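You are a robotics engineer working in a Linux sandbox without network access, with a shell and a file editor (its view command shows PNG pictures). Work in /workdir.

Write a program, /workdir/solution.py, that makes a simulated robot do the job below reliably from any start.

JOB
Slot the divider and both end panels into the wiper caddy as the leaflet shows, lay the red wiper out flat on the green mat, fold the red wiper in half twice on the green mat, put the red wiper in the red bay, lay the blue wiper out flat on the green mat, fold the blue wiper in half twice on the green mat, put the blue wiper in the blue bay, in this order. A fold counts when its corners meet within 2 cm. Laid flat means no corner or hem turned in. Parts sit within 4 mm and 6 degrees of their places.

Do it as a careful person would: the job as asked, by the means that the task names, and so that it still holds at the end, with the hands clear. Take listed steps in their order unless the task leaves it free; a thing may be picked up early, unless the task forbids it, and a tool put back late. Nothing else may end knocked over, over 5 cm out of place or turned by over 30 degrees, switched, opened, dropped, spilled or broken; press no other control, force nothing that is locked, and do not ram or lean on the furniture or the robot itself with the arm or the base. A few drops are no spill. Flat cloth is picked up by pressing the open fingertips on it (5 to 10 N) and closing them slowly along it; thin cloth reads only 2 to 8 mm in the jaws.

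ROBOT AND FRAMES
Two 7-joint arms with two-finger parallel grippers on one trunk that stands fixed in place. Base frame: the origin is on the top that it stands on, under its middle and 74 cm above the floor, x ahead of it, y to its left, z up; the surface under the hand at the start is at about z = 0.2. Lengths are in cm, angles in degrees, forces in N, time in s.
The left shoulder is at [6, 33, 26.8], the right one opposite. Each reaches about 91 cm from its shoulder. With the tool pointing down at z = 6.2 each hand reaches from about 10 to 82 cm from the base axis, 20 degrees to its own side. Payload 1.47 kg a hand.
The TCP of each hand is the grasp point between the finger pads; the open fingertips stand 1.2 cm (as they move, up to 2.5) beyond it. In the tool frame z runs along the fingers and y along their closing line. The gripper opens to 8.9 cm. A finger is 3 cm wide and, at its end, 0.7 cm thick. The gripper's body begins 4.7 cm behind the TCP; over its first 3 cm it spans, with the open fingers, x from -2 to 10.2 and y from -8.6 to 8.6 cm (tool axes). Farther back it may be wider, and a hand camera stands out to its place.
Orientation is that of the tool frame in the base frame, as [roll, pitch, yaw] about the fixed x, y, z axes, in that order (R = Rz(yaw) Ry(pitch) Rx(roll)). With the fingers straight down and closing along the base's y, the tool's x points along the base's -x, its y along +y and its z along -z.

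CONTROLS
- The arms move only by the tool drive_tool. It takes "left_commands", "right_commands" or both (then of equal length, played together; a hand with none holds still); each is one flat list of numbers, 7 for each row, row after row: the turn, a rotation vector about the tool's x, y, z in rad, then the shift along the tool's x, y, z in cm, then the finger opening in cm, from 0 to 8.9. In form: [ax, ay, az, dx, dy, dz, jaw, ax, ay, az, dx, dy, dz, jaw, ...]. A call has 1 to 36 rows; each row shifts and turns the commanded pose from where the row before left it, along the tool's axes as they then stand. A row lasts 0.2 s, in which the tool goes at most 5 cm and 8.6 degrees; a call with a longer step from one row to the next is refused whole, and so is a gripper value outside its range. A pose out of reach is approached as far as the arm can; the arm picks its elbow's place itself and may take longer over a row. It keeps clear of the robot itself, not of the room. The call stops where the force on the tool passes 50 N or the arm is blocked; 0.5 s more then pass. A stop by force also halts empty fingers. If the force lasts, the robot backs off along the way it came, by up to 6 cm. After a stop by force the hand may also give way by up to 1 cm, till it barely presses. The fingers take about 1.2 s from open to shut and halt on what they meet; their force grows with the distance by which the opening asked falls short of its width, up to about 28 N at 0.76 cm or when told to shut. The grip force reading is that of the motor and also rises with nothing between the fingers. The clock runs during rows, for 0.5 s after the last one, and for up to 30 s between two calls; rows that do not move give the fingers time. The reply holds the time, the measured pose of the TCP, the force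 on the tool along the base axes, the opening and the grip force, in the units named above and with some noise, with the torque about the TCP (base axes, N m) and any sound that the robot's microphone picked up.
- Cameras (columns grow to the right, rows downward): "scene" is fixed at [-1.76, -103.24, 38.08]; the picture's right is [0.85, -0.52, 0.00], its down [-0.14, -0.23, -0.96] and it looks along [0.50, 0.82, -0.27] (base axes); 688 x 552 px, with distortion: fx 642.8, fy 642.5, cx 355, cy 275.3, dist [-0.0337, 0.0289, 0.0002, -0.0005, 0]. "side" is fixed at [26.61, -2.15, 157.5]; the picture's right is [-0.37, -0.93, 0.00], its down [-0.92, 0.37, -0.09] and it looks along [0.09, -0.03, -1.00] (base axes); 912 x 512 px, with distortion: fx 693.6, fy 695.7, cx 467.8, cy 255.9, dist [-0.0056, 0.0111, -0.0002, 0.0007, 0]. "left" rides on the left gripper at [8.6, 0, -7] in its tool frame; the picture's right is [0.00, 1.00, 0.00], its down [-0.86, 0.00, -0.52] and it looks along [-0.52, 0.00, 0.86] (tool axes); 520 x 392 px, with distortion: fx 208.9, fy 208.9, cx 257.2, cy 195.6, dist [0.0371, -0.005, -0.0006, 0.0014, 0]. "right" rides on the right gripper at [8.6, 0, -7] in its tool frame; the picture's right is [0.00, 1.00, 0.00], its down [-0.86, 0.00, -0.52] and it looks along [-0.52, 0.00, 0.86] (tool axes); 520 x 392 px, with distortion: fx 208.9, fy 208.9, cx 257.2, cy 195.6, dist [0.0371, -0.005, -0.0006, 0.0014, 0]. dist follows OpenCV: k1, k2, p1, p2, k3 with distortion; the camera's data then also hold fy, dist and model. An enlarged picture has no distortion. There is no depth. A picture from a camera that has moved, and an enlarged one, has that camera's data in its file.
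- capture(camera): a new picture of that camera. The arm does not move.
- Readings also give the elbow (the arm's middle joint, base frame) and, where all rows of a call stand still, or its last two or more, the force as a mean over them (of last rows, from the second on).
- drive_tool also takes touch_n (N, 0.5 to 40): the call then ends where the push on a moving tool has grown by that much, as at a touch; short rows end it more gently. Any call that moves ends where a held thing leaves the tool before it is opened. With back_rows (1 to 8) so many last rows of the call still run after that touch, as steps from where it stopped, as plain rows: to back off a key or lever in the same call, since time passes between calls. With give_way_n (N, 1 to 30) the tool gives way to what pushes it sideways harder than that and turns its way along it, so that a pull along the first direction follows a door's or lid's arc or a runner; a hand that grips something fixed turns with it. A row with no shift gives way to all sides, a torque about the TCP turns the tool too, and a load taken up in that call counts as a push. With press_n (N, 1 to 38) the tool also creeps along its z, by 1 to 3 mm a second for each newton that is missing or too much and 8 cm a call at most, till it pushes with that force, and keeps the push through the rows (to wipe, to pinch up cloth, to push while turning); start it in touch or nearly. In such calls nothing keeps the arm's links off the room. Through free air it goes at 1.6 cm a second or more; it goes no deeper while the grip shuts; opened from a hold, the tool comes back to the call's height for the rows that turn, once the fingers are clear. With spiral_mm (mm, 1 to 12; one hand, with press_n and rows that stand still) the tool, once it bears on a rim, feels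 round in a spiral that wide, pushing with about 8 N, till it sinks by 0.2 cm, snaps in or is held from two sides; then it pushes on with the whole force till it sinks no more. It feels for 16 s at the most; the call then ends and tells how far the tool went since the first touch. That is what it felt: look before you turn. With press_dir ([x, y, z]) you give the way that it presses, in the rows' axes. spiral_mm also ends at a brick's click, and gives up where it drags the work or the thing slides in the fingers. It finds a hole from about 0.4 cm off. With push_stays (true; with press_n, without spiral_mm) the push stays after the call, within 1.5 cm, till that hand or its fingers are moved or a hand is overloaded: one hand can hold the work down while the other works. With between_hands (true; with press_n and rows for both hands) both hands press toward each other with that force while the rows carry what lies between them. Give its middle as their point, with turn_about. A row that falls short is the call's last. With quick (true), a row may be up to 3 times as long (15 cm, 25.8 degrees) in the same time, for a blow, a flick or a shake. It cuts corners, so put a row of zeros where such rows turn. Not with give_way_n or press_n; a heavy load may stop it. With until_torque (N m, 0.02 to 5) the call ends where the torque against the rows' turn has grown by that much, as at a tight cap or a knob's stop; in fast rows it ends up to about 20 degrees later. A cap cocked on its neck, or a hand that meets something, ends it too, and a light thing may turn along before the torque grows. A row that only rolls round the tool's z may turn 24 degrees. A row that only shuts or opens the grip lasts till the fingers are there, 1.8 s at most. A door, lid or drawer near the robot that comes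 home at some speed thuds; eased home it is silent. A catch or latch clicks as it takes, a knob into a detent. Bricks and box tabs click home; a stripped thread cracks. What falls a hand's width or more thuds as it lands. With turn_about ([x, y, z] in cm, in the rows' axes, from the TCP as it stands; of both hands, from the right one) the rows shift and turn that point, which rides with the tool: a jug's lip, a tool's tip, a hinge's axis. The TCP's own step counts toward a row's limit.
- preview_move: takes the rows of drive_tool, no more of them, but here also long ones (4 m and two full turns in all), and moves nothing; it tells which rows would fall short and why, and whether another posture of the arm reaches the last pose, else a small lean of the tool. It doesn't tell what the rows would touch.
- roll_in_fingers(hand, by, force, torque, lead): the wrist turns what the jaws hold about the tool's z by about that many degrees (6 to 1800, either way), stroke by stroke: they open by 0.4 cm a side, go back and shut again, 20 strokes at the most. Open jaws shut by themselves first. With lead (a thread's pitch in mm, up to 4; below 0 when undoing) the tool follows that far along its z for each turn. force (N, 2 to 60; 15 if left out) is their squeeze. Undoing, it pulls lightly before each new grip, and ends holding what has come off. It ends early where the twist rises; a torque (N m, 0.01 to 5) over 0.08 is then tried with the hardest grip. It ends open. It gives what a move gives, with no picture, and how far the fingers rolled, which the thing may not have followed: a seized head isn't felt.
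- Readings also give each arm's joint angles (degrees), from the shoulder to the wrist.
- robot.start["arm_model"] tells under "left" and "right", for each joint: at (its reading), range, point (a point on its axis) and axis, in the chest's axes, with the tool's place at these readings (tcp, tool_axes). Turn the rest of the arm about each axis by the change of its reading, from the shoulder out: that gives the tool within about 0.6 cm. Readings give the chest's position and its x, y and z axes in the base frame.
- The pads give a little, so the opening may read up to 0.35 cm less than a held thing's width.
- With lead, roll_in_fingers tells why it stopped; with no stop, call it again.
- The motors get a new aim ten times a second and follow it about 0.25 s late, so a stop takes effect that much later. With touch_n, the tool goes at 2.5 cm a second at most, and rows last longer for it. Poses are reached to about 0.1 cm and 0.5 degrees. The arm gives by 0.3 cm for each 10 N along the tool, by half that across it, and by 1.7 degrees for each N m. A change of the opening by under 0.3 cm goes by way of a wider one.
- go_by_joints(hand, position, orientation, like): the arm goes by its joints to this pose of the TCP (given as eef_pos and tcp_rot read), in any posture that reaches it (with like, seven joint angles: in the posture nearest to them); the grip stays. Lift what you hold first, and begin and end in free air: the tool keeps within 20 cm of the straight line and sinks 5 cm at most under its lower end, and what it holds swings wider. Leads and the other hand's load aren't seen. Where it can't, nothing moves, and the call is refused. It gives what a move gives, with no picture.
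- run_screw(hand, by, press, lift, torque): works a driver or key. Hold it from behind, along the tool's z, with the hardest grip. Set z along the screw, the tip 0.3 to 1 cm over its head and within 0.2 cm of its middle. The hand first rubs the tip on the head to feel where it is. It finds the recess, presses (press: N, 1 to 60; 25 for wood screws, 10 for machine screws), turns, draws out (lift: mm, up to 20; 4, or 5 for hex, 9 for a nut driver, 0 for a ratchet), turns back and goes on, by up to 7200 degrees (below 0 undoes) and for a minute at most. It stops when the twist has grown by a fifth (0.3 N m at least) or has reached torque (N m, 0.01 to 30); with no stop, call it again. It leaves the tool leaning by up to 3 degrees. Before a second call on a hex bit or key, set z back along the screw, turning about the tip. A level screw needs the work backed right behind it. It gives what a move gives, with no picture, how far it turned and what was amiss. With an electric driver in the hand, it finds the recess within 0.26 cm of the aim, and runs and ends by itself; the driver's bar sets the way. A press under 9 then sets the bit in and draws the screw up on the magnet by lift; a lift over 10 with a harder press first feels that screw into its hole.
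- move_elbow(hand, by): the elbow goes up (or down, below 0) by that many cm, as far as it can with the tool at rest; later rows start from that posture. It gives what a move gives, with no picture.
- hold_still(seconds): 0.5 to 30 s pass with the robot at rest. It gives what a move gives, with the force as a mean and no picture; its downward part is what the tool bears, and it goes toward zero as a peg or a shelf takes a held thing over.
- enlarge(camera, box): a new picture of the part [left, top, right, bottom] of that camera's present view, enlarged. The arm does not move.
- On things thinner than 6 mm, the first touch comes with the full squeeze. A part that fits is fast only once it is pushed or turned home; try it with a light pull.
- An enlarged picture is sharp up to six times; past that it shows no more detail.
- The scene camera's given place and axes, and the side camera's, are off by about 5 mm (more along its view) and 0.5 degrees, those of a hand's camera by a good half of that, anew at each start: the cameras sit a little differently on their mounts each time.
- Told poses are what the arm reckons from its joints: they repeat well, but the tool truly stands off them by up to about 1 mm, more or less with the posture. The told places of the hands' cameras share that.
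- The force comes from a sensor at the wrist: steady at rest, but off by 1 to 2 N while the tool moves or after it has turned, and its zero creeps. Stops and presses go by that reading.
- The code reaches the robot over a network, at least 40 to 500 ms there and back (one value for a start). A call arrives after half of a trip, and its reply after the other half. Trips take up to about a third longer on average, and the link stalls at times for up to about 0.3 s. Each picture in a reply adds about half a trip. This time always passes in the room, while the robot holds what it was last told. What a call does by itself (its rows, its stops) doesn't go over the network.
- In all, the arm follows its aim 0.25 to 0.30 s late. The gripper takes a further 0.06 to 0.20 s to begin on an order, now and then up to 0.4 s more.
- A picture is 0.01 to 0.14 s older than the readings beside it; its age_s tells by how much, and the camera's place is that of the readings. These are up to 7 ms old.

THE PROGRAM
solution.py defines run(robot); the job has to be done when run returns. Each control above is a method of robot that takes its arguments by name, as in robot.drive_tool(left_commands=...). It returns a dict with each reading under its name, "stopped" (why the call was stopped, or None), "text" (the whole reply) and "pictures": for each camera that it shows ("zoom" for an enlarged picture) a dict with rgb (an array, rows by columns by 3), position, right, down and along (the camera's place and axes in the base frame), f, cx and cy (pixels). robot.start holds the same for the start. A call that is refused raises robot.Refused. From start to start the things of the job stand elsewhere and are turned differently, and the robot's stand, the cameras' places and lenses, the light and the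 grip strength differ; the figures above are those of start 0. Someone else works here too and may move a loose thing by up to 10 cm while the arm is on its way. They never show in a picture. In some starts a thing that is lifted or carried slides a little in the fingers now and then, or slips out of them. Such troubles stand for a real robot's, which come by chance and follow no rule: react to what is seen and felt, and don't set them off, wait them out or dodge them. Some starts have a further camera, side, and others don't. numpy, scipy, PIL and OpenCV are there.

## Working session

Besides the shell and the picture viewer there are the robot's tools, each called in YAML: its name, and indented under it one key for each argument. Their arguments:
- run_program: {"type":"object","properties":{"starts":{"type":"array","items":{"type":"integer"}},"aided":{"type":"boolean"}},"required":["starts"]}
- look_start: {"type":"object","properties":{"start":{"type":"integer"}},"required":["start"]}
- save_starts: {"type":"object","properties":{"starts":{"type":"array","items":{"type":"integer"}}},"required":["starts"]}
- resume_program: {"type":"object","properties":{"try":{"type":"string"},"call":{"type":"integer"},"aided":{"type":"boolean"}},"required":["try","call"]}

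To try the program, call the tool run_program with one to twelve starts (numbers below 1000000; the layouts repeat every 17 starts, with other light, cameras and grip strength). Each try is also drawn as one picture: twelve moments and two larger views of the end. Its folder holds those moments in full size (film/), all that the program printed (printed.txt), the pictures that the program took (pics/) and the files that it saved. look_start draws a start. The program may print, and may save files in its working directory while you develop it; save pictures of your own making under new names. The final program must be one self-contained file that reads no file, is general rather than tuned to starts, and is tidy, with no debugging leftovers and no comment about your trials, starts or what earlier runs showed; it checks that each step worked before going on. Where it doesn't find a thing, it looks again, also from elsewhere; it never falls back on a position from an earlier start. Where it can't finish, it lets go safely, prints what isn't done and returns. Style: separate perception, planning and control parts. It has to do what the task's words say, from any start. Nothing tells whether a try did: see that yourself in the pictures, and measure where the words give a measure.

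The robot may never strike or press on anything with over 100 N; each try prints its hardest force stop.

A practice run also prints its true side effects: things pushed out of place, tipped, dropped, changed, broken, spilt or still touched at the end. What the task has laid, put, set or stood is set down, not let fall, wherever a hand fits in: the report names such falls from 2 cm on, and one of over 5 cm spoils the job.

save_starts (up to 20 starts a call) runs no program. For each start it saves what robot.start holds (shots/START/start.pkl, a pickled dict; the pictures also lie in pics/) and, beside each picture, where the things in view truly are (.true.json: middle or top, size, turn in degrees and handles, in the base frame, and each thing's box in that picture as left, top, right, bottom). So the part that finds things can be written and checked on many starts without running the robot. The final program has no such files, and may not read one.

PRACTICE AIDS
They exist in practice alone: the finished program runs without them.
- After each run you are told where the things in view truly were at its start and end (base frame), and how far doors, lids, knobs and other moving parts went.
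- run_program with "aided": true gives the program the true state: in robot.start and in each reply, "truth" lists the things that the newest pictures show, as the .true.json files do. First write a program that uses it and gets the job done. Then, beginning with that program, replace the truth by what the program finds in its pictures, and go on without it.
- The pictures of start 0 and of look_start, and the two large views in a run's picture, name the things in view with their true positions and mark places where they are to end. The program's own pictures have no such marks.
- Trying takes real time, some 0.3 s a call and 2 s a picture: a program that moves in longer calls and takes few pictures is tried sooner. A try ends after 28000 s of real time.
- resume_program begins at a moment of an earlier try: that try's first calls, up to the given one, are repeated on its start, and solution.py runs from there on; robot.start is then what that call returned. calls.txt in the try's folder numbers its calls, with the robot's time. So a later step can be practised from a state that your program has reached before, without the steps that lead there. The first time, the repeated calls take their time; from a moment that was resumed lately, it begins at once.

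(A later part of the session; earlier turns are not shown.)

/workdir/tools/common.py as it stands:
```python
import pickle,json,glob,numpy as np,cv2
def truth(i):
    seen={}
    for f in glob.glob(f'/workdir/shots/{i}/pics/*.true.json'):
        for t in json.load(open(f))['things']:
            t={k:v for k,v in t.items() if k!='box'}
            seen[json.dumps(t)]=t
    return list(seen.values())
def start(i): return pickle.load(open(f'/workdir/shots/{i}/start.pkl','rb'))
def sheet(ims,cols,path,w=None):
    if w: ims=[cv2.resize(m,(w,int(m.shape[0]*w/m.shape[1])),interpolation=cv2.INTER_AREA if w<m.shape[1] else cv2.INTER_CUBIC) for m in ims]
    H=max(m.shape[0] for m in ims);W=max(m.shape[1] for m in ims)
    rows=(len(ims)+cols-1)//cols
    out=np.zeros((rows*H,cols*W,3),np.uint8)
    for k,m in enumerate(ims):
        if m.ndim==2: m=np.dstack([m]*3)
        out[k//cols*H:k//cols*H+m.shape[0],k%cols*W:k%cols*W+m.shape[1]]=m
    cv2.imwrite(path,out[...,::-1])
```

View /workdir/v/a.png

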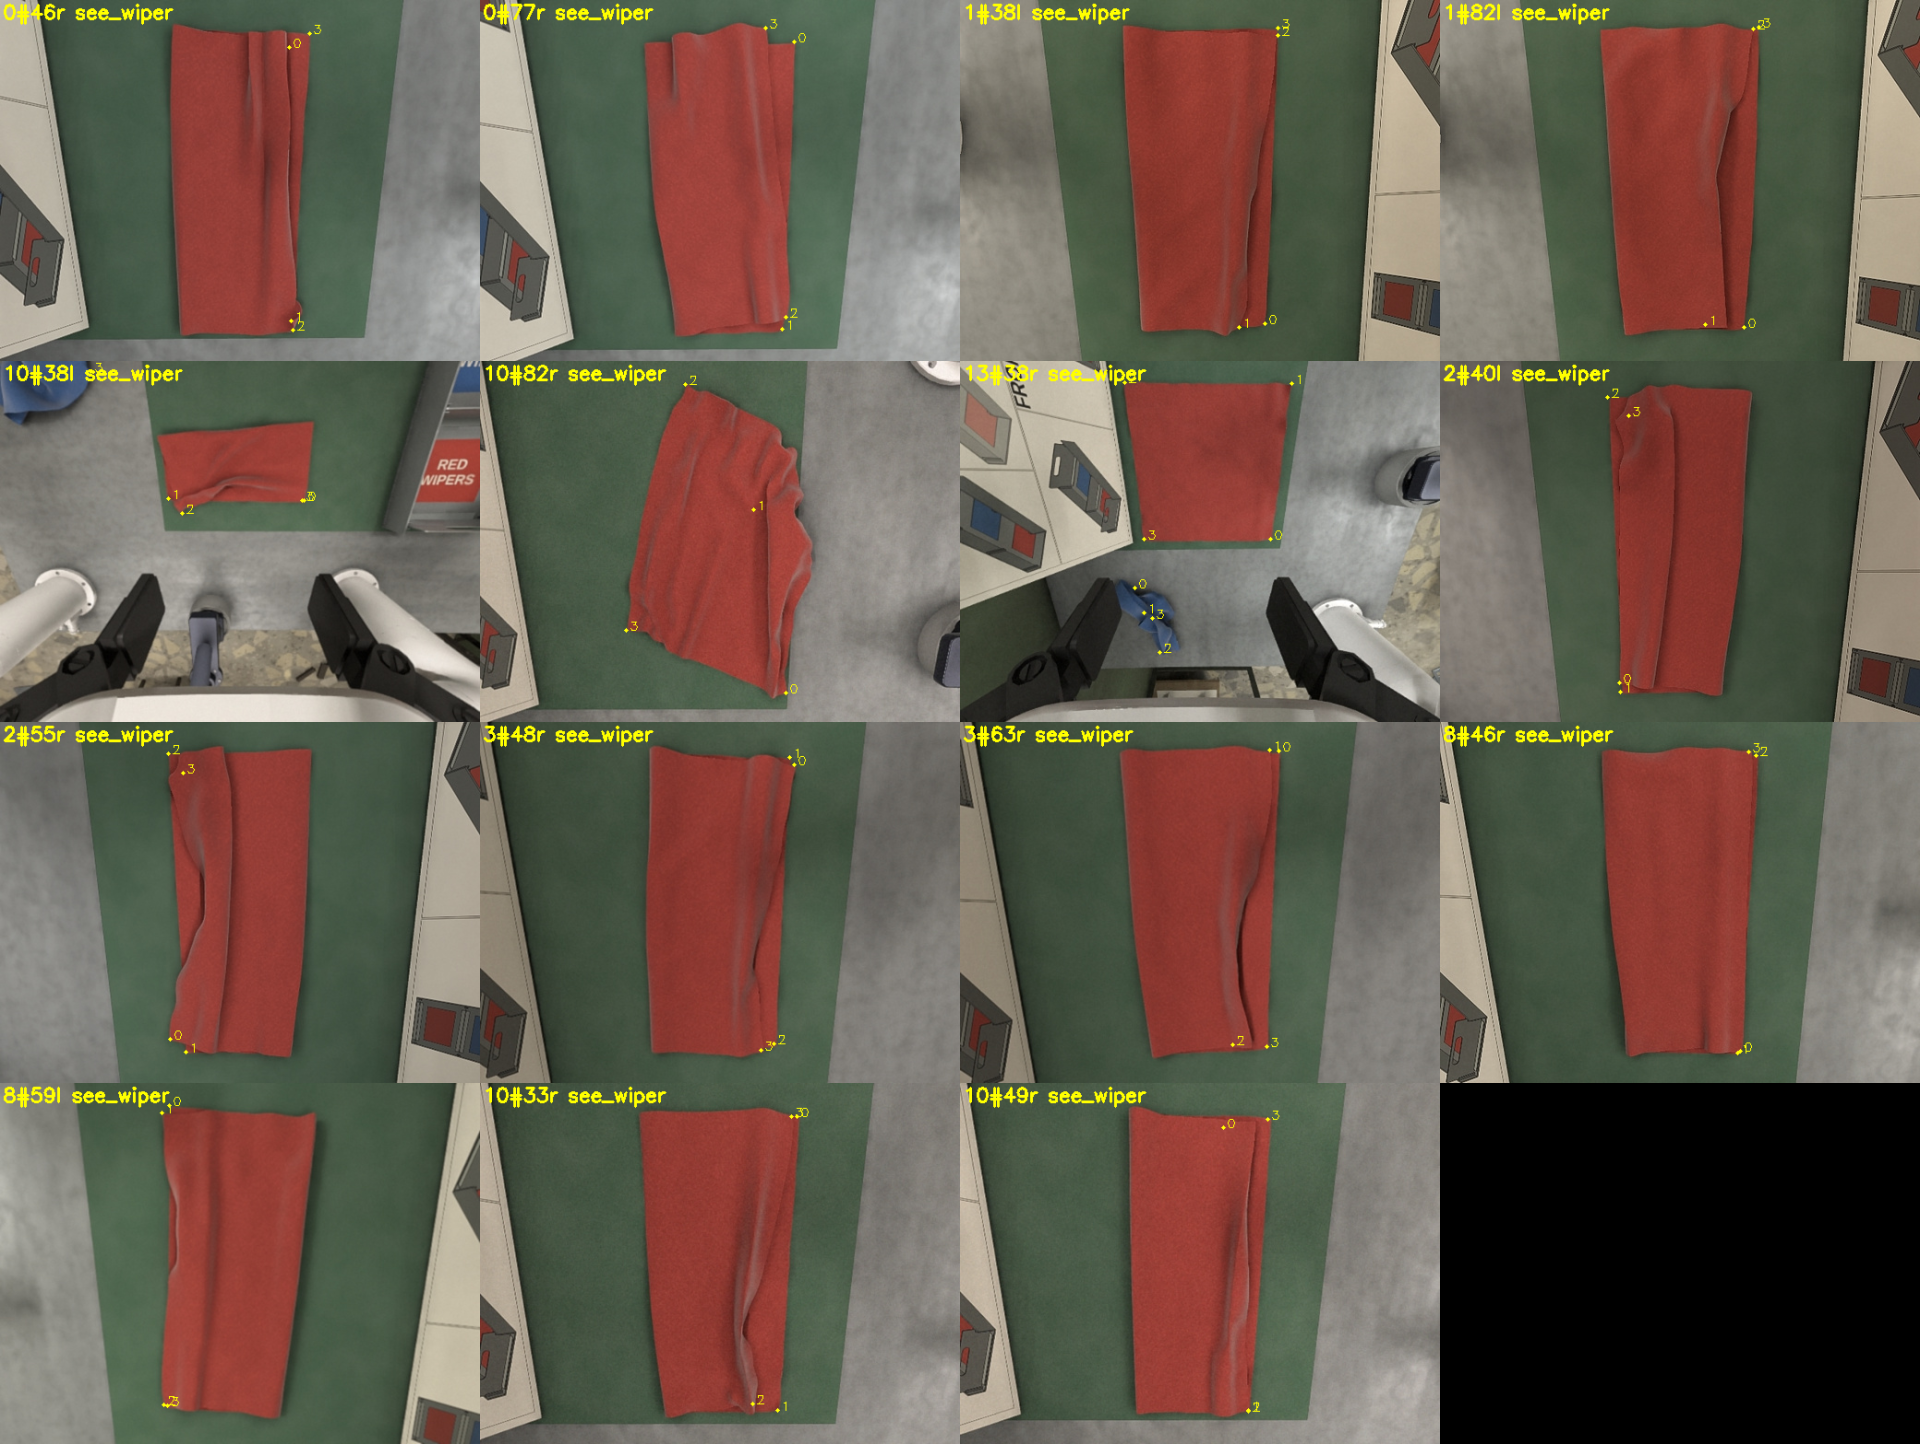

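```bash
cd /workdir; for s in 1 2 3 4 7 9 10 13; do grep -E "LIFT|stack2|lower end|peek down" runs/031_start$s/log.txt | grep -v "in fold_again" | head -4 | sed -E "s/^ *[0-9.]+ +/s$s /; s/, /,/g; s/GAPS.*//; s/TRUE.*//; s/outer \[[^]]*\] //" | cut -c1-170; done; python tools/dv.py 4 480 runs:x 031_start1:lifted >/dev/null 2>&1; python tools/dv.py 5 390 /workdir/runs/031_start1:42,43,45,46,48 /workdir/runs/031_start7:41,42,44,45,47 /workdir/runs/031_start9:36,37,39,40,42 /workdir/runs/031_start13:47,48,50,51,53
```

```text
s1 LIFT hem 0.4 crease 0.25 corners [[1.2,-6.1,4.2],[1.2,-6.5,3.8]] gap 0.6
s1 peek down #46 
s1 stack2 spread 1.5 upper [1.5,-0.2] size [15.4,15.8] true [] 
s1 stack2 spread 1.3 upper [1.2,0.3] size [15.4,15.8] true [[-1.4,2.8,0.3],[3.2,0.1,0.5],[0.3,-0.5,0.7],[1.3,0.5,0.8]] 
s2 LIFT hem 0.45 crease 0.36 corners [[2.7,5.2,4.0],[2.6,5.5,5.6]] gap 1.6
s2 peek down #61 
s2 stack2 spread 3.6 upper [3.1,0.1] size [15.0,13.7] true [[-0.4,-0.1,0.3],[2.9,-1.7,0.7],[2.4,-2.1,0.7],[2.1,0.1,1.4]] 
s2 stack2 spread 2.5 upper [2.5,-0.1] size [15.0,13.7] true [] 
s3 LIFT hem 0.27 crease 0.55 corners [[0.8,6.2,4.6],[-2.4,5.4,1.0]] gap 4.9
s3 TROUBLE in landed_corners the lower end of the wiper did not land straight
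s4 LIFT hem 0.19 crease 0.26 corners [[2.1,4.3,4.1],[-2.0,5.4,0.6]] gap 5.4
s4 TROUBLE in landed_corners the lower end of the wiper did not land straight
s4 TROUBLE in landed_corners the lower end of the wiper did not land straight
s4 TROUBLE in fold_once the lower end of the wiper did not land straight
s7 LIFT hem 0.28 crease 0.8 corners [[1.0,5.1,4.8],[0.9,6.5,6.3]] gap 2.1
s7 peek down #45 
s7 stack2 spread 1.7 upper [1.3,0.1] size [15.7,14.6] true [[-1.5,-2.3,0.5],[0.4,0.0,1.2],[1.5,-1.9,2.3],[0.9,-0.4,2.5]] 
s7 stack2 spread 1.9 upper [1.9,0.0] size [15.7,14.6] true [] 
s9 LIFT hem 0.4 crease 0.24 corners [[0.8,-5.4,5.5],[0.9,-6.4,3.7]] gap 2.1
s9 peek down #40 
s9 stack2 spread 1.3 upper [0.3,-1.2] size [14.6,15.7] true [] 
s9 stack2 spread 1.5 upper [1.3,0.1] size [14.6,15.7] true [[0.0,-0.0,0.3],[3.1,1.1,0.5],[-1.4,3.2,1.3],[1.3,1.9,2.0]] 
s10 LIFT hem 0.31 crease 0.24 corners [[1.9,-5.9,5.0],[-1.2,-4.1,1.1]] gap 5.3
s10 TROUBLE in landed_corners the lower end of the wiper did not land straight
s13 LIFT hem 0.24 crease 0.16 corners [[1.1,-5.9,4.3],[0.1,-6.2,4.8]] gap 1.2
s13 peek down #51 
s13 stack2 spread 1.7 upper [1.7,-0.0] size [16.2,17.8] true [] 
s13 stack2 spread 1.5 upper [1.3,0.7] size [16.2,17.8] true [[0.1,0.1,0.3],[3.0,1.0,0.5]] 
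20
```

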